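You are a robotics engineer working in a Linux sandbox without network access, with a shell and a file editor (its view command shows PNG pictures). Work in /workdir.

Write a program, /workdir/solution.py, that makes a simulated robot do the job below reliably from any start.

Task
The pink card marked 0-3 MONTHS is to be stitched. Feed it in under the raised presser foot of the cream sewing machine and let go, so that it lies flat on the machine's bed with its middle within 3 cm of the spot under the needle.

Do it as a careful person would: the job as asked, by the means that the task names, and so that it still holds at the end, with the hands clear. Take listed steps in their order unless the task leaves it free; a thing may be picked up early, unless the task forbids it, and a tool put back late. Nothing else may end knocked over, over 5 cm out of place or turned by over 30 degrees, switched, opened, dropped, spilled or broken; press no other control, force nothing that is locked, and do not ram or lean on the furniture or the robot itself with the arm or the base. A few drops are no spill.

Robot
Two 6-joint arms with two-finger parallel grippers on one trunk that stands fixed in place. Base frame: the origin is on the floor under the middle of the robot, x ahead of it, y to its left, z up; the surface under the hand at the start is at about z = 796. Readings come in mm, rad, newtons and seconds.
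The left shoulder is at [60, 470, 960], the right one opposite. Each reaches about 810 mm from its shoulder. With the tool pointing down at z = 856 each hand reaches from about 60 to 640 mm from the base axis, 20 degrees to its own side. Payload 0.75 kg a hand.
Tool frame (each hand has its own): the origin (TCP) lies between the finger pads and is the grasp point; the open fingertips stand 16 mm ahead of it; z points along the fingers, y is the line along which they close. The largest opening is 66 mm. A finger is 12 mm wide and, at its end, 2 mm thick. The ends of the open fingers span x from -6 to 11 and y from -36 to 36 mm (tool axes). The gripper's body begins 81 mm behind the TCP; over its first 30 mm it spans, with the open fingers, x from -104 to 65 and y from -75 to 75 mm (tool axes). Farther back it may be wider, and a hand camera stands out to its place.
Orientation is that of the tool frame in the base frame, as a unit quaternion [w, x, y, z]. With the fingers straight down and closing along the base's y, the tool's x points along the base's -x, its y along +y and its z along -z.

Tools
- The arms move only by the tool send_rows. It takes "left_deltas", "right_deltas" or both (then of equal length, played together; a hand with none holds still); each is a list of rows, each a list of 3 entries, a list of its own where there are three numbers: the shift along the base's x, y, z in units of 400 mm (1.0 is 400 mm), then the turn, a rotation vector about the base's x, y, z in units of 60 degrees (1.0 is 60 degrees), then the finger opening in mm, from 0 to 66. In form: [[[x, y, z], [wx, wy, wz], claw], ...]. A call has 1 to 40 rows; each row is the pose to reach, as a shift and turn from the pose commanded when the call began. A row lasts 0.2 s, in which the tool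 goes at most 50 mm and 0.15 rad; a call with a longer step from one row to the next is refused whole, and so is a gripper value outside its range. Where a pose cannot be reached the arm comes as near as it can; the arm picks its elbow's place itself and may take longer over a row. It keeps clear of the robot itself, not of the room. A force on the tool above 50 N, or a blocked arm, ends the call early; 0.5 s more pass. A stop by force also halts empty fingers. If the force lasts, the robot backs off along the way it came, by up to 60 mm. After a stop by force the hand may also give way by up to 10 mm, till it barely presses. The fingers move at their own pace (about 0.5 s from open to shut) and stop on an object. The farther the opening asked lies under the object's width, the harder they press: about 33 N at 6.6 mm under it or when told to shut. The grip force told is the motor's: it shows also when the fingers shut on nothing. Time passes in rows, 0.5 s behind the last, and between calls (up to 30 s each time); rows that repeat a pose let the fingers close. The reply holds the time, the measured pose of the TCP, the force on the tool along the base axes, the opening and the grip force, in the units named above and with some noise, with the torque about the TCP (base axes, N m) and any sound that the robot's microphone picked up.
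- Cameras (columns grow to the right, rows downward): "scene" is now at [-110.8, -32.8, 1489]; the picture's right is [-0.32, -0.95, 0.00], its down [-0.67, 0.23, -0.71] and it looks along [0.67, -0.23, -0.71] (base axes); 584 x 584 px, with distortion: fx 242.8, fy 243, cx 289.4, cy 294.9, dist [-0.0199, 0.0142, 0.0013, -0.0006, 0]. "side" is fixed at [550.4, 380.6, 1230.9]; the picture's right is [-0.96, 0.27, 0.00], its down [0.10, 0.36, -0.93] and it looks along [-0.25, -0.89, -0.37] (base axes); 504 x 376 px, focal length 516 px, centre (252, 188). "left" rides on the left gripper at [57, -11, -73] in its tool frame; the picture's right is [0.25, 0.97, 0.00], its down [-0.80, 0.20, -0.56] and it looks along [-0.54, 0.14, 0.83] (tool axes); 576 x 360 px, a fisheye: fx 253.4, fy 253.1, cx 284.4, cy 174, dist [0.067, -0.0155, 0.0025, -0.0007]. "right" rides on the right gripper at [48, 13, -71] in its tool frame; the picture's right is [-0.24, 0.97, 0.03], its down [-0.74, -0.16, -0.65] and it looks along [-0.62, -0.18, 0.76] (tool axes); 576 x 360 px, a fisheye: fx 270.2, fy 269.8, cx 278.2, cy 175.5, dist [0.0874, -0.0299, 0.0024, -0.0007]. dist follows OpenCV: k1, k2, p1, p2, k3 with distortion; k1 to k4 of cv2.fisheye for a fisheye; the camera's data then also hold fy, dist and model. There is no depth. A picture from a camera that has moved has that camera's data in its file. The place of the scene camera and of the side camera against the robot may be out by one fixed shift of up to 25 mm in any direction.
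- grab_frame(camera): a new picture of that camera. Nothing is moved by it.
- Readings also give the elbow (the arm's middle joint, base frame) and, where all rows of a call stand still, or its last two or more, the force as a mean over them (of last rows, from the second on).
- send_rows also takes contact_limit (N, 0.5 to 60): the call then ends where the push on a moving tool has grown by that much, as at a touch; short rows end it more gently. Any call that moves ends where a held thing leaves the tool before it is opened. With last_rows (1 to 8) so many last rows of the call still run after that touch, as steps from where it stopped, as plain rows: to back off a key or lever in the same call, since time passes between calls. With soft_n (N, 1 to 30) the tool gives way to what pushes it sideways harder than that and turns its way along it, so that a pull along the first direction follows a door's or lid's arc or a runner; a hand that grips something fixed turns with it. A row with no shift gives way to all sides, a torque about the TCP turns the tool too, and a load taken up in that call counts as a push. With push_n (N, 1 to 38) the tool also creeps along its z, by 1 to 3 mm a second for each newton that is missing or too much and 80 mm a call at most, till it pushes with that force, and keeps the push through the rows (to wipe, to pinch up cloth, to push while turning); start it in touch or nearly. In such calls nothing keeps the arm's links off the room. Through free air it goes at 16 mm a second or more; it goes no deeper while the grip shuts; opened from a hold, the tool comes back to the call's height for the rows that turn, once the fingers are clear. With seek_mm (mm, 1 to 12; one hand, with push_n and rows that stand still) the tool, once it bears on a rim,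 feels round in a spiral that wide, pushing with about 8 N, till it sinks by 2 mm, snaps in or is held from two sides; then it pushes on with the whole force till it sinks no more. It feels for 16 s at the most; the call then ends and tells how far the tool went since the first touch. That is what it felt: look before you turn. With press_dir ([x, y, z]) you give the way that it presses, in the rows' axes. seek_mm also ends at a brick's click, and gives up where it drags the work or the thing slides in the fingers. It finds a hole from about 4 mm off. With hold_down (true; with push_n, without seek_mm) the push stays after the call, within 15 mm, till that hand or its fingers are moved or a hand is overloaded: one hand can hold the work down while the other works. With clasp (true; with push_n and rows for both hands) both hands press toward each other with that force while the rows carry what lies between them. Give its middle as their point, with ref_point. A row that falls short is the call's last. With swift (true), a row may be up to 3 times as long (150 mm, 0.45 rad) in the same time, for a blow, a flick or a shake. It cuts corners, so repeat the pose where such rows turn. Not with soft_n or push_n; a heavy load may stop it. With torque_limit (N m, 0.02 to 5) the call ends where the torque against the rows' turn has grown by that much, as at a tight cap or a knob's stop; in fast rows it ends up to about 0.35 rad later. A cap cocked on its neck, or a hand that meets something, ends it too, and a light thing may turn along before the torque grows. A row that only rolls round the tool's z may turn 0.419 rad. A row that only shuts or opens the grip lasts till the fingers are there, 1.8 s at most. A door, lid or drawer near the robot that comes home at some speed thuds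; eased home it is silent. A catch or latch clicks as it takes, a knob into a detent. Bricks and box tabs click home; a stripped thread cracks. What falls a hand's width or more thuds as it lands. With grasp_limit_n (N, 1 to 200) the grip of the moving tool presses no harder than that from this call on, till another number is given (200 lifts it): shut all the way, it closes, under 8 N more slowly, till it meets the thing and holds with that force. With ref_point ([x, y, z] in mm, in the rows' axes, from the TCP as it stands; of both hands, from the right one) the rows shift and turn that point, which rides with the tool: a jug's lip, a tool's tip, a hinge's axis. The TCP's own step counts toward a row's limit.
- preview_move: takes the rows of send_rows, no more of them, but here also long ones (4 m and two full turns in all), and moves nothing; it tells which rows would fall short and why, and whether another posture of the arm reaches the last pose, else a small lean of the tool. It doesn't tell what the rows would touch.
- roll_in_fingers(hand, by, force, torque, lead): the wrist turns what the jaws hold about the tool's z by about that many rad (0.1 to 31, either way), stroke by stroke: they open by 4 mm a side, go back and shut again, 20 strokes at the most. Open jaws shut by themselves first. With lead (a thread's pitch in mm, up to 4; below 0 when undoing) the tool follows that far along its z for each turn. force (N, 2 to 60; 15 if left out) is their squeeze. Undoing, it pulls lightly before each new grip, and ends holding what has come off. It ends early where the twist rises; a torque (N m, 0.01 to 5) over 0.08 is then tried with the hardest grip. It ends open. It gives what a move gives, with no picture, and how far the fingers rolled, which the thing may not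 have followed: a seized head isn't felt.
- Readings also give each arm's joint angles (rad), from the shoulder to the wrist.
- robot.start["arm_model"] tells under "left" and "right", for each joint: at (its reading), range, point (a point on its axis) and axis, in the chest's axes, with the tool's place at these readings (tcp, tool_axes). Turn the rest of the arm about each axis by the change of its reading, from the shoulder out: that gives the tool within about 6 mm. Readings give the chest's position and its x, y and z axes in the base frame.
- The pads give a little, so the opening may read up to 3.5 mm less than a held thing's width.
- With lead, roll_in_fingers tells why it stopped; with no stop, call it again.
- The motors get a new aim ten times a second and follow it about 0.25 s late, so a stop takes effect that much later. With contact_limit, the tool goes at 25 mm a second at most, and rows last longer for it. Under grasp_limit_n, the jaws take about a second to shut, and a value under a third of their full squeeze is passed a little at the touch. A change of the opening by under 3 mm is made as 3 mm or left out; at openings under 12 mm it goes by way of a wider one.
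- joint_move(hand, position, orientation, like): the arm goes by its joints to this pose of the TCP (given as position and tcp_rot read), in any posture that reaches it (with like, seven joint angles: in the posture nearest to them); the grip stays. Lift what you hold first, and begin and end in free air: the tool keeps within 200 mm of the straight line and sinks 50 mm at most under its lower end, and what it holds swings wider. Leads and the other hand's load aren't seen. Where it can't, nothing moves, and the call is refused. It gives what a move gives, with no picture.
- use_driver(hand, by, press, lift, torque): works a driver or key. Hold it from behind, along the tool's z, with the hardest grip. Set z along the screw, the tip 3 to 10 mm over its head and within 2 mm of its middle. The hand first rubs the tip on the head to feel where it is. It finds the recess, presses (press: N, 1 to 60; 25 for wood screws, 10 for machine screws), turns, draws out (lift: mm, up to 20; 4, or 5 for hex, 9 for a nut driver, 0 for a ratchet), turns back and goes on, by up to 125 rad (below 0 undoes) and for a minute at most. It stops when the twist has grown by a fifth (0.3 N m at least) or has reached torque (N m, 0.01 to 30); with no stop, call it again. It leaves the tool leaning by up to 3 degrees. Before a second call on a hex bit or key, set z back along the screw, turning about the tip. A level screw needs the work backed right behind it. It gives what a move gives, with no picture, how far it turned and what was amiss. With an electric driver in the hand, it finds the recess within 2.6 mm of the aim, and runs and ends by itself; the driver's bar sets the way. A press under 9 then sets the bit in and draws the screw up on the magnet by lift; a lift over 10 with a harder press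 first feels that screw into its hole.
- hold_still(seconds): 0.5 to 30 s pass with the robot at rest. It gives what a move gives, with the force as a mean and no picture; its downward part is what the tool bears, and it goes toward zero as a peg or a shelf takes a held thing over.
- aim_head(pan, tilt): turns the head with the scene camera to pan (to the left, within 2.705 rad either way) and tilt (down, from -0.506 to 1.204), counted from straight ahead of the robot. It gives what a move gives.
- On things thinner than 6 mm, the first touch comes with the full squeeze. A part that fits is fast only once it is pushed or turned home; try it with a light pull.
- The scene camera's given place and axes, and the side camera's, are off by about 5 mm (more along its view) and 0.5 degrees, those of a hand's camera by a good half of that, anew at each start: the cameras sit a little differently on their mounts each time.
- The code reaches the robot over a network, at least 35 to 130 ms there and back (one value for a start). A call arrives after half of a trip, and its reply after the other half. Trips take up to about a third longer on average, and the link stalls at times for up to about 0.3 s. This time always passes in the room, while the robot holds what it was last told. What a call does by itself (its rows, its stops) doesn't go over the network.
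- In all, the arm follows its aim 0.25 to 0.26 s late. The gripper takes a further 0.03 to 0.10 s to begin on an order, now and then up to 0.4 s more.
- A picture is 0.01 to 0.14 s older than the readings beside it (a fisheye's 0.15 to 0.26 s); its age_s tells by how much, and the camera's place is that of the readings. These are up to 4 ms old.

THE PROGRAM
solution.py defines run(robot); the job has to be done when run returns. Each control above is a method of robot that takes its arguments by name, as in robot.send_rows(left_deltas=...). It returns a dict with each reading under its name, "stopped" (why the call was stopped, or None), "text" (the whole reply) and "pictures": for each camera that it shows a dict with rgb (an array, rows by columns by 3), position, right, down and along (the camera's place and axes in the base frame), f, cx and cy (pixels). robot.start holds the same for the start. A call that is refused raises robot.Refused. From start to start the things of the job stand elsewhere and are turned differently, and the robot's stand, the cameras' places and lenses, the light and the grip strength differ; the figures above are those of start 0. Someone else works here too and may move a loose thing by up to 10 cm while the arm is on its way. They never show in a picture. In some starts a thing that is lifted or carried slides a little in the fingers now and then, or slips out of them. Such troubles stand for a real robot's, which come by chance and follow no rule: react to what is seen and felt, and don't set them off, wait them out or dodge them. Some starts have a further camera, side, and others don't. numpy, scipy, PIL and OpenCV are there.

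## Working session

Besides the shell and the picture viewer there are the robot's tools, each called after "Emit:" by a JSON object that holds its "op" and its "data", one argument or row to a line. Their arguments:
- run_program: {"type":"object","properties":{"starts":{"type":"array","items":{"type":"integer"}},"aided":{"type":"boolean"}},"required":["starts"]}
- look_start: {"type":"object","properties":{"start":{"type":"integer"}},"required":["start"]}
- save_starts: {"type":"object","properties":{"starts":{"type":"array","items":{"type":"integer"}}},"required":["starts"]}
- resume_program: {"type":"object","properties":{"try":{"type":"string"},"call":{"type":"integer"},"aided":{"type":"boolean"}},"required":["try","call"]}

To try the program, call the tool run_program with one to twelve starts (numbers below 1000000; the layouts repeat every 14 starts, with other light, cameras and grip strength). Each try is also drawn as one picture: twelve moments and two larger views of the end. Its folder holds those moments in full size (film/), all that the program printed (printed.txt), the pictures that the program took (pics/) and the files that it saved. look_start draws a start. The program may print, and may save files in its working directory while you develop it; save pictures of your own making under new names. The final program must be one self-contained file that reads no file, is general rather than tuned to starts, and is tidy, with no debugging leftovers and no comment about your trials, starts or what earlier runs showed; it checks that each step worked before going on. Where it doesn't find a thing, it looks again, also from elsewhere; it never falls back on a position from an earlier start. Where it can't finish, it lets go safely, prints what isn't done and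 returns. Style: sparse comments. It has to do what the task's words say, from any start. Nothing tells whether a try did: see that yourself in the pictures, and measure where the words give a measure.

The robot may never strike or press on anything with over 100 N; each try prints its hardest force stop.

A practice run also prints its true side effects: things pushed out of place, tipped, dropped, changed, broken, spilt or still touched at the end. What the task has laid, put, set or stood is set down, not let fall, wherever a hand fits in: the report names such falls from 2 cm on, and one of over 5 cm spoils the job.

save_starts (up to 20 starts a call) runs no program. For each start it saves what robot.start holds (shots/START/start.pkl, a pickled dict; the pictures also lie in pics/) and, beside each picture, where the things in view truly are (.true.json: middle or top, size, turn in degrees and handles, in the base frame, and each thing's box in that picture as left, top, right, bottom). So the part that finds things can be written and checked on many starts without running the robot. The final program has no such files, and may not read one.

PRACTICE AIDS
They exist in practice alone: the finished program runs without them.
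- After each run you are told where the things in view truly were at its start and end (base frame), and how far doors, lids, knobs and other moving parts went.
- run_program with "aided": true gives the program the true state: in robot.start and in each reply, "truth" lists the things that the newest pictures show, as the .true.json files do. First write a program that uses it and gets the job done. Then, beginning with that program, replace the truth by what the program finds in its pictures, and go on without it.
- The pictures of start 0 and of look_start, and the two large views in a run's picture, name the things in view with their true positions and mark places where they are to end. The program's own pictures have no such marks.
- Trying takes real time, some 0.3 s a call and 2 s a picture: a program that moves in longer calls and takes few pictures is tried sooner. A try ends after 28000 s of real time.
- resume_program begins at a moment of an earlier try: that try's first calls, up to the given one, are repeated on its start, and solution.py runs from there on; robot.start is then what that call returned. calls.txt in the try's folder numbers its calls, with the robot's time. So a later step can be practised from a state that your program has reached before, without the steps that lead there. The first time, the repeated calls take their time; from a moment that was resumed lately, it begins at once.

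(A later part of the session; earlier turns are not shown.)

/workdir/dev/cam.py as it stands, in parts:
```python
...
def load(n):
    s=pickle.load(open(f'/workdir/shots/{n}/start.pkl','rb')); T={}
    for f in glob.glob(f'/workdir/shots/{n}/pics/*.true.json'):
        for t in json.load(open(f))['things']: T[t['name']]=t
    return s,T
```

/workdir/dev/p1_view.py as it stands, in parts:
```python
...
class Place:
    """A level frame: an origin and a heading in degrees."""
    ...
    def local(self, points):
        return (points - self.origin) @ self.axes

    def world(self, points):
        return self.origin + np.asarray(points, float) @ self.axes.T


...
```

```bash
cd /workdir; cat dev/base.py dev/e3.py dev/cam.py dev/t_scene.py dev/t_plan.py
```

```text
import pickle
import numpy as np, cv2
from scipy.spatial.transform import Rotation as Rot
UP=np.array([0,0,1.])
def rotq(q): return Rot.from_quat([q[1],q[2],q[3],q[0]]).as_matrix()
def tool_rot(yaw,pitch,roll=0.):
    """deg; roll 0: fingers close level, camera box on top"""
    base=np.array([[0,0,1.],[0,1,0],[-1,0,0]])
    return Rot.from_euler('ZYX',[yaw,pitch,roll],degrees=True).as_matrix()@base
class R_:
    def __init__(s,robot):
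        s.r=robot; s.last=robot.start; s.log=[]; s.T={}
        s.note(robot.start)
    def note(s,rep):
        for t in rep.get('truth') or []:
            if isinstance(t,dict): s.T[t['name']]=t
        if 'right_position' in rep: s.last=rep
        return rep
    def pose(s,h): return np.array(s.last[h+'_position']),rotq(s.last[h+'_tcp_rot'])
    def shift(s,h,d,w=(0,0,0),width=66,step=40,turn=.14,hold=0,**kw):
        d=np.array(d,float);w=np.array(w,float)
        n=int(max(1,np.ceil(np.linalg.norm(d)/step),np.ceil(np.linalg.norm(w)/turn)))
        rows=[[list(d*min(1,(i+1)/n)/400),list(w*min(1,(i+1)/n)/(np.pi/3)),width] for i in range(n+hold)]
        return s.note(s.r.send_rows(**{h+'_deltas':rows},**kw))
    def go(s,h,p,R,width=66,fix=1,**kw):
        for i in range(1+fix):
            p0,R0=s.pose(h)
            rep=s.shift(h,np.array(p)-p0,Rot.from_matrix(R@R0.T).as_rotvec(),width,**kw)
            p0,R0=s.pose(h)
            print(' go',h,np.round(p),'err',np.round(p0-p,1),np.round(np.degrees(Rot.from_matrix(R0@R.T).as_rotvec()),1),'F',rep[h+'_force'],rep['stopped'])
            if rep['stopped']: break
        return rep
    def shot(s,cam):
        rep=s.r.grab_frame(camera=cam); s.note(rep)
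        s.log.append(dict(cam=cam,pic=rep['pictures'][cam],state={k:v for k,v in s.last.items() if k!='pictures'},T=dict(s.T)))
        return rep
    def save(s): pickle.dump(s.log,open('log.pkl','wb'))
BASE=np.array([[0,0,1.],[0,1,0],[-1,0,0]])
def ik(h,p,R,sign=1):
    s=1 if h=='right' else -1
    w=np.array(p)-199.8*R[:,2]-[60,-470*s,960]
    yaw=np.arctan2(w[1],w[0]);r=np.hypot(*w[:2]);a,b=305.85,300
    c=(w@w-a*a-b*b)/(2*a*b)
    if abs(c)>1: return None
    bend=np.arccos(c);q1=np.arctan2(r,w[2])-np.arctan2(b*np.sin(bend),a+b*c)-.196;q3=bend+.196
    M=Rot.from_euler('ZY',[yaw,q1+q3-np.pi/2]).as_matrix().T@R@BASE.T
    q5=sign*np.arccos(np.clip(M[0,0],-1,1));q4=np.arctan2(sign*M[1,0],-sign*M[2,0]);q6=np.arctan2(sign*M[0,1],sign*M[0,2])
    return np.array([s*yaw,q1,0,q3,s*q4,q5,s*q6])
def jm(r,h,p,R,sign=None):
    q=ik(h,p,R,sign) if sign else min((ik(h,p,R,s) for s in(1,-1)),key=lambda q:abs(q[4]))
    x,y,z,w=Rot.from_matrix(R).as_quat();t=r.last['t']
    rep=r.note(r.r.joint_move(hand=h,position=[float(v) for v in p],orientation=[w,x,y,z],like=q.tolist()))
    print('jm',q.round(2),np.round(rep[h+'_joint angles']-q,2),np.round(r.pose(h)[0]-p,1),'dt %.1f'%(rep['t']-t),rep['stopped'])
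def fk(h,q):
    s=1 if h=='right' else -1
    Z=Rot.from_euler('z',s*q[0]).as_matrix()
    F=Z@Rot.from_euler('y',q[1]+q[3]-np.pi/2).as_matrix()
    R=F@Rot.from_euler('XYX',[s*q[4],q[5],s*q[6]]).as_matrix()@BASE
    return np.array([60,-470*s,960])+305.85*Z@[np.sin(q[1]+.196),0,np.cos(q[1]+.196)]+300*F[:,0]+199.8*R[:,2],R
def jm(r,h,p,R,sign=None,width=66):
    q=ik(h,p,R,sign) if sign else min((ik(h,p,R,s) for s in(1,-1)),key=lambda q:abs(q[4]))
    q0=np.array(r.last[h+'_joint angles']);t=r.last['t'];p0,R0=fk(h,q0)
    for n in range(1,41):
        P=[fk(h,q0+(q-q0)*i/n) for i in range(n+1)]
        if all(np.linalg.norm(a[0]-b[0])<45 and Rot.from_matrix(a[1]@b[1].T).magnitude()<.145 for a,b in zip(P,P[1:])): break
    rep=r.note(r.r.send_rows(**{h+'_deltas':[[list((a-p0)/400),list(Rot.from_matrix(b@R0.T).as_rotvec()/(np.pi/3)),width] for a,b in P[1:]]}))
    print('jm',q.round(2),np.round(rep[h+'_joint angles']-q,2),np.round(r.pose(h)[0]-p,1),'dt %.1f'%(rep['t']-t),n,rep['stopped'],'minz %d'%min(a[2] for a,b in P))
def run(robot):
    r=R_(robot)
    rep=r.note(robot.aim_head(pan=0,tilt=.785));print(list(rep['pictures']))
    P=[110,70,1270]
    jm(r,'right',[250,-200,1270],tool_rot(60,0,0))
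    jm(r,'right',P,tool_rot(90,0,45)); r.shot('scene')
    jm(r,'right',P,tool_rot(90,0,-45)); r.shot('scene')
    r.shift('right',(0,0,0),width=0,hold=3); r.shot('scene'); r.shot('right')
    jm(r,'right',P,tool_rot(90,0,45)); r.shot('scene')
    r.save()
import numpy as np, cv2, pickle, json, glob
def K(p): return np.array([[p['f'],0,p['cx']],[0,p.get('fy',p['f']),p['cy']],[0,0,1.]])
def Rcam(p): return np.array([p['right'],p['down'],p['along']],float).T
def rays_cam(p,uv):
    uv=np.asarray(uv,float).reshape(-1,1,2)
    if p.get('model')=='fisheye':
        m=(uv[:,0]-[p['cx'],p['cy']])/[p['f'],p['fy']]
        td=np.linalg.norm(m,axis=1); k=np.asarray(p['dist']); t=td.copy()
        for _ in range(10):
            t2=t*t
            t-=(t*(1+t2*(k[0]+t2*(k[1]+t2*(k[2]+t2*k[3]))))-td)/(1+t2*(3*k[0]+t2*(5*k[1]+t2*(7*k[2]+9*t2*k[3]))))
        return np.c_[m/np.maximum(td,1e-9)[:,None]*np.sin(t)[:,None],np.cos(t)]
    m=cv2.undistortPoints(uv,K(p),np.asarray(p.get('dist',np.zeros(5)),float))[:,0]
    r=np.c_[m,np.ones(len(m))]; return r/np.linalg.norm(r,axis=1)[:,None]
def proj_cam(p,X):
    X=np.asarray(X,float).reshape(-1,3)
    if p.get('model')=='fisheye':
        r=np.hypot(X[:,0],X[:,1]); t=np.arctan2(r,X[:,2]); k=p['dist']; t2=t*t
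        td=t*(1+t2*(k[0]+t2*(k[1]+t2*(k[2]+t2*k[3]))))
        return X[:,:2]*(td/np.maximum(r,1e-9))[:,None]*[p['f'],p['fy']]+[p['cx'],p['cy']]
    return cv2.projectPoints(X,np.zeros(3),np.zeros(3),K(p),np.asarray(p.get('dist',np.zeros(5)),float))[0][:,0]
def proj(p,X): return proj_cam(p,(np.asarray(X,float).reshape(-1,3)-p['position'])@Rcam(p))
def onz(p,uv,z):
    d=rays_cam(p,uv)@Rcam(p).T; o=np.asarray(p['position'],float)
    return o+d*((z-o[2])/d[:,2])[:,None]
def load(n):
    s=pickle.load(open(f'/workdir/shots/{n}/start.pkl','rb')); T={}
    for f in glob.glob(f'/workdir/shots/{n}/pics/*.true.json'):
        for t in json.load(open(f))['things']: T[t['name']]=t
    return s,T
import sys,time
exec(open('p1_view.py').read()+open('p2_find.py').read());DECK_TOP=833;DECK_FRONT=182
from cam import load
for n in map(int,sys.argv[1:]):
    s,T=load(n);b=T['sewing machine bed'];sc=b['size'][0]/160.7;c=T['store card']
    M=Place(Place(b['top'],b['yaw']+90).world(np.array([-1.6,18.8,0])*sc),b['yaw']+90)
    v=View(s['pictures']['scene']);t=time.time()
    f=find_card(v,860,1.06,True)
    if not f: print(n,'no card');continue
    k=f[2]/(v.origin[2]-860);z=BENCH_HEIGHT*k*v.origin[2]/(1+BENCH_HEIGHT*k);S=z/BENCH_HEIGHT
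    g=find_card(v,z,S);card=g[1];t1=time.time()
    B=find_bench(v,card);t2=time.time();m=find_machine(v,B,S)
    tr=lambda X:M.local(np.array(c['centre'])+(X-card.origin)*sc/S)
    print(n,'%.2f %.2f'%(f[0].score,g[0].score),'s %.3f'%(S/sc),(card.origin-c['centre']).round(),'yaw %.1f %.1f'%(wrap(card.yaw-c['yaw'],180),B.yaw-M.yaw),'edge %.1f'%(tr(B.origin)[0]/sc),m and (tr(m.origin).round(1)[:2],round(m.yaw-M.yaw,1)),'%.1f %.1f %.1f'%(t1-t,t2-t1,time.time()-t2))
import sys,time
exec(''.join(open(f).read() for f in('p1_view.py','p2_find.py','p3_arm.py','p4_plan.py')))
from cam import load
for n in map(int,sys.argv[1:]):
    s,T=load(n);b=T['sewing machine bed'];sc=b['size'][0]/160.7;c=T['store card']
    M=Place(Place(b['top'],b['yaw']+90).world(np.array([-1.6,18.8,0])*sc),b['yaw']+90)
    B=Place(M.world(np.array([-227,0,-65.8])*sc),M.yaw)
    room=Room(s['pictures']['scene']['position'],sc,B,M,[Place(M.world(np.array([88,245,-65.8])*sc),0)])
    arms=[Arm(None,h,s) for h in('right','left')]
    card=Place(c['centre'],wrap(c['yaw'],180));t=time.time()
    out=STAY_IN-room.inside_bench(card.origin)
    P=plan_take(arms[0],room,[(abs(d)/40,Place(card.origin+B.axes@[out,d,0],card.yaw)) for d in(0,40,-40,80,-80,130,-130,190,-190)])
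    if not P: print(n,'none');continue
    ax=P['grasp'][0][1];t1=time.time()
    S=plan_slide(arms,room,card,P['card'].origin-card.origin);t2=time.time()
    lean=lambda a:(round(heading(a[:,2])-B.yaw),round(np.degrees(np.arcsin(-a[2,2]))))
    gap=lambda poses,w:(lambda m,r,f:round((room.distance(m)-r)[:,~f].min()))(*arms[0].balls(arms[0].solve(poses),w))
    F=plan_feed(arms[0],room,P['held'])
    _,laid=feed_poses(room,P['held'],*P['way'],0);o=[]
    for i in range(3):
        d=(M.world(AIM)-laid.origin)*[1,1,0]
        if np.linalg.norm(d)<5: break
        Z=plan_slide(arms,room,laid,d)
        if not Z: o.append(None);break
        o.append((Z[0].side[0],lean(Z[3]),M.local(Z[2])[:2].round().tolist(),round(np.linalg.norm(Z[4]))));laid=Place(laid.origin+Z[4],laid.yaw)
    print(n,'shift',((P['card'].origin-card.origin)@B.axes).round()[:2],S and (S[0].side[0],lean(S[3]),round(np.linalg.norm(S[4]))),'grasp',lean(ax),gap(P['grasp'][:-1],66),P['held'].origin[:2].round(),'feed',P['way'],gap(F[1][1],30),P['at_card'][3:].round(1),P['at_machine'][3:].round(1),o,'%.1f %.1f %.1f'%(t1-t,t2-t1,time.time()-t2))
```

View /workdir/start0/pics/000_scene.png

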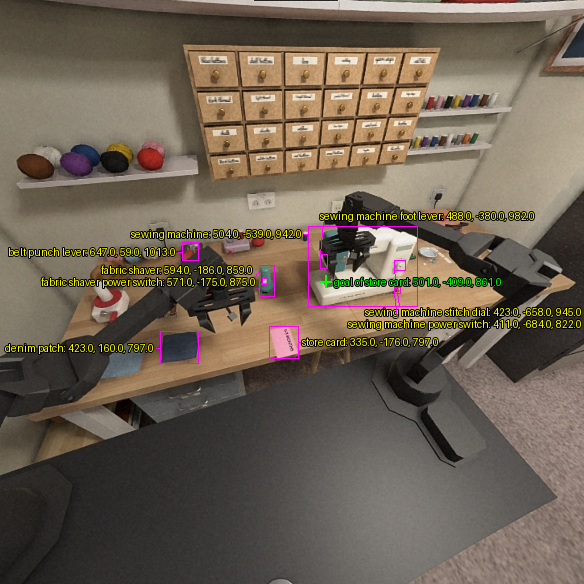

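View /workdir/start0/pics/000_side.png

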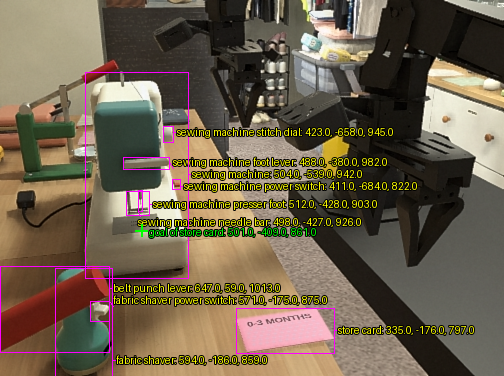

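```bash
cd /workdir; ls runs/*; cat runs/004_start0/printed.txt | head -60; cat runs/004_start0/calls.txt | head -40; cat shots/0/pics/*scene*.true.json | head -c 3000
```

```text
runs/002_start6:
pics

runs/003_start0:
calls.txt
film
film.png
log.pkl
pics
printed.txt
solution.py

runs/004_start0:
calls.txt
film
film.png
log.pkl
pics
printed.txt
solution.py

runs/005_start3:
calls.txt
film
film.png
pics
printed.txt
solution.py

runs/006_start15:
calls.txt
film
film.png
log.pkl
pics
printed.txt
solution.py
 go left [424.  45. 992.] err [-107.9  -47.7   22.5] [-17.4   2.5  12.5] F [-5.6, 10.5, -3.2] None
 go left [424.  45. 992.] err [-105.5  -45.7   21.5] [-16.7   2.5  12. ] F [-4.6, 6.2, -0.5] None
 go left [424.  45. 992.] err [-101.6  -42.4   18.1] [-16.8 -18.2  96.1] F [1.7, -5.0, 4.2] None
 go left [424.  45. 992.] err [-99.  -38.9  18.4] [-16.3 -17.4  92.4] F [-7.4, 12.1, -3.2] None
closed 0.0 24.9
 go left [ 300  400 1080] err [ 7.5 -1.5  0.8] [-0.3  0.1 -0. ] F [11.5, -3.9, 4.8] None
 go left [ 300  400 1080] err [0.7 2.1 0.7] [-0.3  0.1  0.1] F [11.4, -4.0, 5.1] None
 go right [ 335. -176.  947.] err [-2.5 -5.3  1.1] [-0.5  0.1  0.1] F [-9.9, -11.0, -1.5] None
 go right [ 335. -176.  832.] err [2.5 3.6 8. ] [ 0.5 -0.7  0. ] F [1.8, 2.3, 6.3] None
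 go right [ 335. -176.  832.] err [-0.2  1.6 -2.1] [ 0.1 -0.1  0.1] F [2.0, 3.0, 6.2] None
['t: 15.3', 'right_position: [335.5, -174.1, 815.3]', 'right_force: [1.9, 1.7, 14.8]', 'right_mean force: [1.66, 2.63, 8.7]', 'right_width: 0.0', 'right_finger_force: 25.2']
{'name': 'store card', 'centre': [336.0, -175.0, 797.0], 'size': [118.0, 71.0, 2.0], 'yaw': 177.0, 'tilt': 0, 'foot_top_z': [796.0, 799.0]}
['t: 17.5', 'right_position: [411.5, -174.7, 815.1]', 'right_force: [-13.8, -9.8, 7.8]', 'right_width: 0.0', 'right_finger_force: 25.8']
{'name': 'store card', 'centre': [412.0, -175.0, 797.0], 'size': [118.0, 71.0, 2.0], 'yaw': 177.0, 'tilt': 0, 'foot_top_z': [796.0, 799.0]}
['t: 19.3', 'right_position: [416.2, -119.0, 815.5]', 'right_force: [-12.7, -14.7, 7.9]', 'right_width: 0.0', 'right_finger_force: 25.0']
{'name': 'store card', 'centre': [417.0, -120.0, 797.0], 'size': [118.0, 71.0, 2.0], 'yaw': 176.0, 'tilt': 0, 'foot_top_z': [796.0, 799.0]}
['t: 21.1', 'right_position: [416.2, -117.8, 815.7]', 'right_force: [-7.6, -7.6, 8.6]', 'right_width: 0.0', 'right_finger_force: 25.4']
{'name': 'store card', 'centre': [415.0, -117.0, 797.0], 'size': [118.0, 71.0, 2.0], 'yaw': 179.0, 'tilt': 0, 'foot_top_z': [796.0, 799.0]}
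['t: 23.4', 'right_position: [340.6, -115.4, 816.0]', 'right_force: [12.8, 12.1, 10.8]', 'right_width: 0.0', 'right_finger_force: 25.5']
{'name': 'store card', 'centre': [340.0, -116.0, 797.0], 'size': [118.0, 71.0, 2.0], 'yaw': 179.0, 'tilt': 0, 'foot_top_z': [796.0, 799.0]}
['t: 24.2', 'right_position: [331.6, -123.6, 832.8]', 'right_force: [-0.3, -2.3, -9.8]', 'right_width: 0.0', 'right_finger_force: 24.9']
{'name': 'store card', 'centre': [335.0, -119.0, 797.0], 'size': [118.0, 71.0, 2.0], 'yaw': 179.0, 'tilt': 0, 'foot_top_z': [796.0, 799.0]}
1 0.8 s send_rows
2 1.5 s send_rows
3 1.6 s grab_frame
4 2.4 s send_rows
5 3.2 s send_rows
6 3.3 s grab_frame
7 3.3 s grab_frame
8 5.1 s send_rows
9 5.2 s grab_frame
10 5.2 s grab_frame
11 8.2 s send_rows
12 9.0 s send_rows
13 10.7 s send_rows
14 11.9 s send_rows
15 12.7 s send_rows
16 12.7 s grab_frame
17 15.3 s send_rows
18 15.3 s grab_frame
19 17.5 s send_rows
20 17.6 s grab_frame
21 19.3 s send_rows
22 19.4 s grab_frame
23 21.1 s send_rows
24 21.2 s grab_frame
25 23.4 s send_rows
26 23.4 s grab_frame
27 24.2 s send_rows
28 24.2 s grab_frame
{"time_s": 0.0, "things": [{"name": "store card", "centre": [335.0, -176.0, 797.0], "size": [118.0, 71.0, 2.0], "yaw": 177.0, "tilt": 0, "foot_top_z": [796.0, 799.0], "box": [269, 326, 298, 358]}, {"name": "sewing machine bed", "top": [499.0, -446.0, 861.0], "size": [158.0, 130.0], "yaw": -93.0}, {"name": "sewing machine foot lever", "centre": [488.0, -380.0, 982.0], "handles": [[465.0, -378.0, 982.0]], "moves": "turns", "axis": [-0.05, -1.0, 0.0], "pivot": [512.0, -381.0, 982.0], "now": 0.1, "shut_open": [0.0, 50.0], "box": [320, 254, 327, 268]}, {"name": "sewing machine needle bar", "centre": [498.0, -427.0, 926.0], "moves": "slides", "axis": [0.0, 0.0, -1.0], "now": 1.0, "shut_open":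 [0.0, 25.0]}, {"name": "sewing machine presser foot", "centre": [512.0, -428.0, 903.0], "moves": "slides", "axis": [0.0, 0.0, -1.0], "now": 0.0, "shut_open": [0.0, 21.0]}, {"name": "sewing machine", "centre": [504.0, -539.0, 942.0], "size": [354.0, 158.0, 291.0], "yaw": -93.0, "tilt": 0, "foot_top_z": [796.0, 1087.0], "box": [308, 226, 417, 306]}, {"name": "denim patch", "centre": [423.0, 160.0, 797.0], "corners": [[473.0, 103.0, 797.0], [486.0, 212.0, 797.0], [376.0, 219.0, 801.0], [363.0, 110.0, 797.0]], "top_z": 801.0, "own_corners": [[486.0, 212.0, 797.0], [376.0, 219.0, 801.0], [363.0, 110.0, 797.0], [473.0, 103.0, 797.0]], "lies_open": 1.0, "box": [160, 331, 198, 363]}, {"name": "sewing machine stitch dial", "centre": [423.0, -658.0, 945.0], "handles": [[419.0, -658.0, 945.0]], "moves": "turns", "axis": [1.0, -0.05, 0.0], "pivot": [433.0, -659.0, 945.0], "now": 0.0, "shut_open": [0.0, 120.0], "box": [394, 260, 405, 270]}, {"name": "fabric shaver power switch", "centre": [571.0, -175.0, 875.0], "handles": [[564.0, -171.0, 875.0]], "moves": "slides", "axis": [0.0, 0.0, 1.0], "now": -0.0, "shut_open": [0.0, 13.0], "box": [262, 278, 267, 284]}, {"name": "bobbin", "centre": [577.0, -31.0, 801.0], "size": [20.0, 19.0, 11.0], "yaw": 147.0, "tilt": 0, "foot_top_z": [796.0, 807.0]}, {"name": "belt punch lever", "centre": [647.0, 59.0, 1013.0], "handles": [[589.0, 62.0, 1039.0]], "moves": "turns", "axis": [-0.05, -1.0, 0.0], "pivot": [761.0, 54.0, 962.0], "now": -0.0, "shut_open": [0.0, 32.0], "box": [182, 242, 198, 260]}, {"name": "bobbin", "centre": [575.0, -105.0, 801.0], "size": [20.0, 19.0, 11.0], "yaw": 131.0, "tilt": 0, "foot_top_z": [796.0, 807.0]}, {"name": "fabric shaver", "centre": [594.0, -186.0, 859.0], "size": [63.0, 63.0, 126.0], "yaw": -117.0, "tilt": 0, "foot_top_z":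 [796.0, 922.0], "box": [259, 265, 274, 296]}, {"name": "sewing machine power switch", "centre": [411.0, -684.0, 822.0], "handles": [[403.0, -684.0, 822.0]], "moves": "slides", "axis": [0.0, 0.0, 1.0], "now": -0.0, "shut_open": [0.0, 13.0], "box": [394, 287, 400, 293]}, {"name": "belt punch ram", "centre": [675.0, 58.0, 934.0], "moves": "slides", "axis": [0.0, 0.0, -1.0], "now": -0.0, "shut_open": [0.0, 35.0]}, {"name": "bobbin", "centre": [665.0, -122.0, 801.0], "size": [20.0, 19.0, 11.0]
```

```bash
cd /workdir; ls runs/004_start0/pics runs/004_start0/film runs/005_start3/pics; cat runs/004_start0/pics/$(ls runs/004_start0/pics | grep right.json | tail -1); nproc; python -c "
import sys; sys.path.insert(0,'dev')
from cam import load
import numpy as np
for n in range(40):
    s,T=load(n);b=T['sewing machine bed'];c=T['store card'];sc=b['size'][0]/160.7
    print(n,'%.3f'%sc,np.round(np.array(c['size'][:2])/sc,1),c['centre'],b['top'],b['yaw'],'R',np.round(s['right_position']),'L',np.round(s['left_position']),np.round(s['head pan, tilt'],2),list(s['pictures']))
"
```

```text
runs/004_start0/film:
00_0s.png
01_0s.png
02_5s.png
03_5s.png
04_11s.png
05_11s.png
06_18s.png
07_18s.png
08_23s.png
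09_23s.png
10_24s.png
11_24s.png

runs/004_start0/pics:
000_left.json
000_left.png
000_right.json
000_right.png
000_scene.json
000_scene.png
000_side.json
000_side.png
003_side.json
003_side.png
006_side.json
006_side.png
007_left.json
007_left.png
010_side.json
010_side.png
011_left.json
011_left.png
018_right.json
018_right.png
020_right.json
020_right.png
023_right.json
023_right.png
025_right.json
025_right.png
027_right.json
027_right.png
030_right.json
030_right.png
032_right.json
032_right.png

runs/005_start3/pics:
000_left.json
000_left.png
000_right.json
000_right.png
000_scene.json
000_scene.png
000_side.json
000_side.png
{"position": [291.3, -146.9, 906.7], "right": [-0.5285, 0.8476, -0.047], "down": [0.6557, 0.4426, 0.6117], "along": [0.5394, 0.2924, -0.7896], "f": 270.2, "cx": 278.2, "cy": 175.5, "fy": 269.8, "dist": [0.0874, -0.0299, 0.0024, -0.0007], "model": "fisheye", "age_s": 0.194}2
0 0.983 [120.   72.2] [335.0, -176.0, 797.0] [499.0, -446.0, 861.0] -93.0 R [ 349. -366. 1055.] L [ 290.  -15. 1014.] [-0.33  0.78] ['scene', 'right', 'left', 'side']
1 1.021 [120.5  72.5] [760.0, -286.0, 840.0] [803.0, -512.0, 907.0] -95.0 R [ 339. -424. 1091.] L [ 396.  469. 1086.] [-0.45  0.74] ['scene', 'right', 'left', 'side']
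2 0.989 [119.3  71.8] [517.0, -226.0, 807.0] [490.0, -482.0, 871.0] -97.0 R [ 337. -382. 1112.] L [ 396.  469. 1036.] [-0.59  0.97] ['scene', 'right', 'left', 'side']
3 1.108 [120.1  72.2] [375.0, -211.0, 909.0] [555.0, -430.0, 981.0] -92.0 R [ 285. -388. 1138.] L [ 396.  470. 1134.] [-0.39  0.79] ['scene', 'right', 'left', 'side']
4 0.983 [120.   72.2] [458.0, 41.0, 804.0] [584.0, -266.0, 868.0] -85.0 R [ 311. -170. 1062.] L [ 338.  103. 1023.] [-0.33  0.97] ['scene', 'right', 'left', 'side']
5 1.101 [119.8  71.7] [493.0, 132.0, 891.0] [626.0, -104.0, 962.0] -84.0 R [ 277.  -86. 1117.] L [ 246.  664. 1113.] [0.06 0.6 ] ['scene', 'right', 'left', 'side']
6 1.139 [120.3  72. ] [375.0, -5.0, 920.0] [497.0, -168.0, 994.0] -89.0 R [ 309. -174. 1150.] L [ 278.   86. 1150.] [-0.07  0.83] ['scene', 'right', 'left', 'side']
7 1.126 [119.9  71.9] [524.0, -55.0, 910.0] [584.0, -334.0, 983.0] -88.0 R [ 289. -205. 1140.] L [ 396.  470. 1134.] [-0.18  0.66] ['scene', 'right', 'left', 'side']
8 0.983 [120.   72.2] [348.0, -34.0, 801.0] [520.0, -256.0, 865.0] -89.0 R [ 350. -394. 1111.] L [ 290.  -23. 1018.] [-0.05  0.95] ['scene', 'right', 'left', 'side']
9 1.014 [120.3  72. ] [581.0, -269.0, 835.0] [619.0, -474.0, 901.0] -90.0 R [ 324. -434. 1120.] L [ 396.  469. 1118.] [-0.38  0.56] ['scene', 'right', 'left', 'side']
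10 1.139 [120.3  72. ] [438.0, -43.0, 933.0] [500.0, -272.0, 1007.0] -91.0 R [ 279. -219. 1165.] L [ 300.  469. 1161.] [-0.08  0.66] ['scene', 'right', 'left', 'side']
11 1.133 [120.1  72.4] [568.0, -347.0, 925.0] [632.0, -616.0, 999.0] -84.0 R [ 246. -339. 1209.] L [ 300.  471. 1158.] [-0.29  0.68] ['scene', 'right', 'left', 'side']
12 1.014 [120.3  72. ] [354.0, -24.0, 833.0] [538.0, -216.0, 898.0] -88.0 R [ 358. -217. 1053.] L [ 282.   67. 1053.] [-0.04  0.82] ['scene', 'right', 'left', 'side']
13 1.002 [119.8  71.9] [657.0, -218.0, 812.0] [719.0, -468.0, 877.0] -90.0 R [ 294. -372. 1091.] L [ 396.  470. 1088.] [-0.16  0.52] ['scene', 'right', 'left', 'side']
14 0.983 [120.   72.2] [335.0, -176.0, 797.0] [499.0, -446.0, 861.0] -93.0 R [ 334. -370. 1129.] L [ 395.  470. 1036.] [-0.63  0.87] ['scene', 'right', 'left', 'side']
15 1.021 [120.5  72.5] [760.0, -286.0, 840.0] [803.0, -512.0, 907.0] -95.0 R [ 284. -371. 1193.] L [ 395.  469. 1036.] [-0.15  0.42] ['scene', 'right', 'left', 'side']
16 0.989 [119.3  71.8] [517.0, -226.0, 807.0] [490.0, -482.0, 871.0] -97.0 R [ 309. -350. 1119.] L [ 395.  470. 1036.] [-0.39  0.69] ['scene', 'right', 'left', 'side']
17 1.108 [120.1  72.2] [375.0, -211.0, 909.0] [555.0, -430.0, 981.0] -92.0 R [ 285. -426. 1170.] L [ 300.  470. 1167.] [-0.37  0.68] ['scene', 'right', 'left', 'side']
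18 0.983 [120.   72.2] [458.0, 41.0, 804.0] [584.0, -266.0, 868.0] -85.0 R [ 385. -286. 1050.] L [ 343.   87. 1023.] [-0.16  0.79] ['scene', 'right', 'left', 'side']
19 1.101 [119.8  71.7] [493.0, 132.0, 891.0] [626.0, -103.0, 962.0] -84.0 R [ 280.  -77. 1117.] L [ 304.  183. 1154.] [0.16 0.83] ['scene', 'right', 'left', 'side']
20 1.139 [120.3  72. ] [375.0, -5.0, 920.0] [497.0, -168.0, 994.0] -89.0 R [ 257. -135. 1151.] L [ 300.  470. 1158.] [-0.02  0.64] ['scene', 'right', 'left', 'side']
21 1.126 [119.9  71.9] [524.0, -55.0, 910.0] [584.0, -334.0, 983.0] -88.0 R [ 290. -204. 1139.] L [ 396.  470. 1134.] [-0.18  0.6 ] ['scene', 'right', 'left', 'side']
22 0.983 [120.   72.2] [348.0, -34.0, 801.0] [520.0, -257.0, 865.0] -89.0 R [ 426. -364. 1080.] L [ 290.    7. 1019.] [-0.4   0.92] ['scene', 'right', 'left', 'side']
23 1.014 [120.3  72. ] [581.0, -269.0, 835.0] [619.0, -474.0, 901.0] -90.0 R [ 290. -352. 1086.] L [ 396.  469. 1084.] [-0.18  0.79] ['scene', 'right', 'left', 'side']
24 1.139 [120.3  72. ] [438.0, -43.0, 933.0] [500.0, -272.0, 1007.0] -91.0 R [ 270. -230. 1164.] L [ 300.  470. 1161.] [-0.18  0.79] ['scene', 'right', 'left', 'side']
25 1.133 [120.1  72.4] [568.0, -347.0, 925.0] [632.0, -616.0, 999.0] -84.0 R [ 312. -326. 1156.] L [ 300.  471. 1158.] [-0.39  0.66] ['scene', 'right', 'left', 'side']
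26 1.014 [120.3  72. ] [354.0, -24.0, 833.0] [538.0, -216.0, 898.0] -88.0 R [ 319. -271. 1132.] L [ 279.   81. 1054.] [-0.35  0.79] ['scene', 'right', 'left', 'side']
27 1.002 [119.8  71.9] [657.0, -218.0, 812.0] [719.0, -468.0, 877.0] -90.0 R [ 337. -386. 1131.] L [ 395.  469. 1035.] [-0.3  0.8] ['scene', 'right', 'left', 'side']
28 0.983 [120.   72.2] [335.0, -176.0, 797.0] [499.0, -446.0, 861.0] -93.0 R [ 273. -405. 1095.] L [ 395.  470. 1036.] [-0.66  0.85] ['scene', 'right', 'left', 'side']
29 1.021 [120.5  72.5] [760.0, -286.0, 840.0] [803.0, -512.0, 907.0] -95.0 R [ 340. -422. 1164.] L [ 395.  469. 1036.] [-0.21  0.52] ['scene', 'right', 'left', 'side']
30 0.989 [119.3  71.8] [517.0, -226.0, 807.0] [490.0, -482.0, 871.0] -97.0 R [ 353. -423. 1088.] L [ 396.  469. 1083.] [-0.33  0.63] ['scene', 'right', 'left', 'side']
31 1.108 [120.1  72.2] [375.0, -211.0, 909.0] [555.0, -430.0, 981.0] -92.0 R [ 271. -361. 1163.] L [ 300.  470. 1160.] [-0.27  0.66] ['scene', 'right', 'left', 'side']
32 0.983 [120.   72.2] [458.0, 41.0, 804.0] [585.0, -266.0, 868.0] -85.0 R [ 309. -174. 1112.] L [ 285.   55. 1076.] [-0.19  0.92] ['scene', 'right', 'left', 'side']
33 1.101 [119.8  71.7] [493.0, 132.0, 891.0] [626.0, -104.0, 962.0] -84.0 R [ 273. -101. 1141.] L [ 246.  664. 1113.] [0.12 0.84] ['scene', 'right', 'left', 'side']
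34 1.139 [120.3  72. ] [375.0, -5.0, 920.0] [497.0, -168.0, 994.0] -89.0 R [ 292. -202. 1151.] L [ 279.   81. 1150.] [-0.33  0.93] ['scene', 'right', 'left', 'side']
35 1.126 [119.9  71.9] [524.0, -55.0, 910.0] [584.0, -334.0, 983.0] -88.0 R [ 283. -214. 1140.] L [ 397.  470. 1134.] [-0.24  0.78] ['scene', 'right', 'left', 'side']
36 0.983 [120.   72.2] [348.0, -34.0, 801.0] [520.0, -257.0, 865.0] -89.0 R [ 410. -427. 1044.] L [ 290.  -10. 1019.] [-0.5   0.86] ['scene', 'right', 'left', 'side']
37 1.014 [120.3  72. ] [581.0, -269.0, 835.0] [619.0, -474.0, 901.0] -90.0 R [ 270. -320. 1171.] L [ 395.  469. 1037.] [-0.62  0.67] ['scene', 'right', 'left', 'side']
38 1.139 [120.3  72. ] [438.0, -43.0, 933.0] [500.0, -272.0, 1007.0] -91.0 R [ 291. -203. 1164.] L [ 300.  470. 1160.] [-0.06  0.63] ['scene', 'right', 'left', 'side']
39 1.133 [120.1  72.4] [568.0, -347.0, 925.0] [632.0, -616.0, 999.0] -84.0 R [ 276. -315. 1189.] L [ 301.  471. 1185.] [-0.42  0.56] ['scene', 'right', 'left', 'side']
```

```bash
cd /workdir/dev; cat > t_things.py <<'E'
import json,glob
exec(open('p1_view.py').read())
from cam import load
from collections import defaultdict
D=defaultdict(list)
for n in range(40):
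    s,T=load(n);b=T['sewing machine bed'];sc=b['size'][0]/160.7
    M=Place(Place(b['top'],b['yaw']+90).world(np.array([-1.6,18.8,0])*sc),b['yaw']+90)
    B=Place(M.world(np.array([-227,0,-65.8])*sc),M.yaw)
    seen=set()
    for f in glob.glob(f'/workdir/shots/{n}/pics/*.true.json'):
        for t in json.load(open(f))['things']:
            if 'centre' in t and not t['name'].startswith('sewing') and (t['name'],tuple(t['centre'])) not in seen:
                seen.add((t['name'],tuple(t['centre'])))
                D[t['name']].append((n,*(B.local(np.array(t['centre']))/sc).round().astype(int).tolist()))
for k,v in D.items():
    a=np.array(v)
    print(k,len(v),a[:,1:].min(0),a[:,1:].max(0))
    if k in('store card','denim patch','fabric shaver','belt punch lever'): print('   ',[x[:3] for x in v if x[0]<16])
E
python t_things.py
```

```text
store card 40 [ 48 126   0] [224 304   2]
    [(0, 48, 247), (1, 167, 198), (2, 224, 241), (3, 59, 173), (4, 128, 303), (5, 131, 207), (6, 124, 126), (7, 184, 231), (8, 58, 210), (9, 191, 183), (10, 171, 181), (11, 197, 223), (12, 54, 177), (13, 167, 231), (14, 48, 247), (15, 167, 198)]
denim patch 26 [117 590   1] [125 594   2]
    [(0, 119, 593), (2, 122, 590), (3, 121, 592), (4, 122, 591), (5, 119, 591), (7, 117, 590), (8, 124, 592), (9, 121, 591), (10, 125, 592), (12, 120, 592), (14, 119, 593)]
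fabric shaver power switch 23 [271 182  79] [363 298  81]
bobbin 24 [259 300   5] [386 407   6]
belt punch lever 13 [350 500 219] [357 503 221]
    [(0, 352, 502), (4, 354, 500), (7, 350, 501), (10, 357, 500), (12, 351, 502)]
fabric shaver 15 [311 237  63] [379 287  64]
    [(0, 311, 250), (2, 318, 287), (4, 320, 238), (6, 333, 253), (8, 379, 237), (12, 373, 243), (14, 311, 250)]
belt punch ram 10 [377 499 139] [385 503 140]
blue bib 27 [117 779   0] [127 785   1]
hook rail second hook 10 [ 184 1203  213] [ 196 1210  215]
hook rail first hook 11 [ 121 1235  228] [ 134 1242  229]
yarn winder crank 25 [274 813  56] [285 819  57]
yarn winder cone 15 [364 839  85] [375 843  86]
bag strap 11 [365 622   1] [374 666   2]
snap press lever 3 [ 351 -464  219] [ 352 -463  219]
hook rail third hook 6 [ 246 1238  228] [ 258 1241  229]
hook rail middle hook 3 [ 308 1235  228] [ 320 1241  229]
thermostat dial 1 [ -77 1238  407] [ -77 1238  407]
snap press ram 1 [ 380 -463  133] [ 380 -463  133]
```

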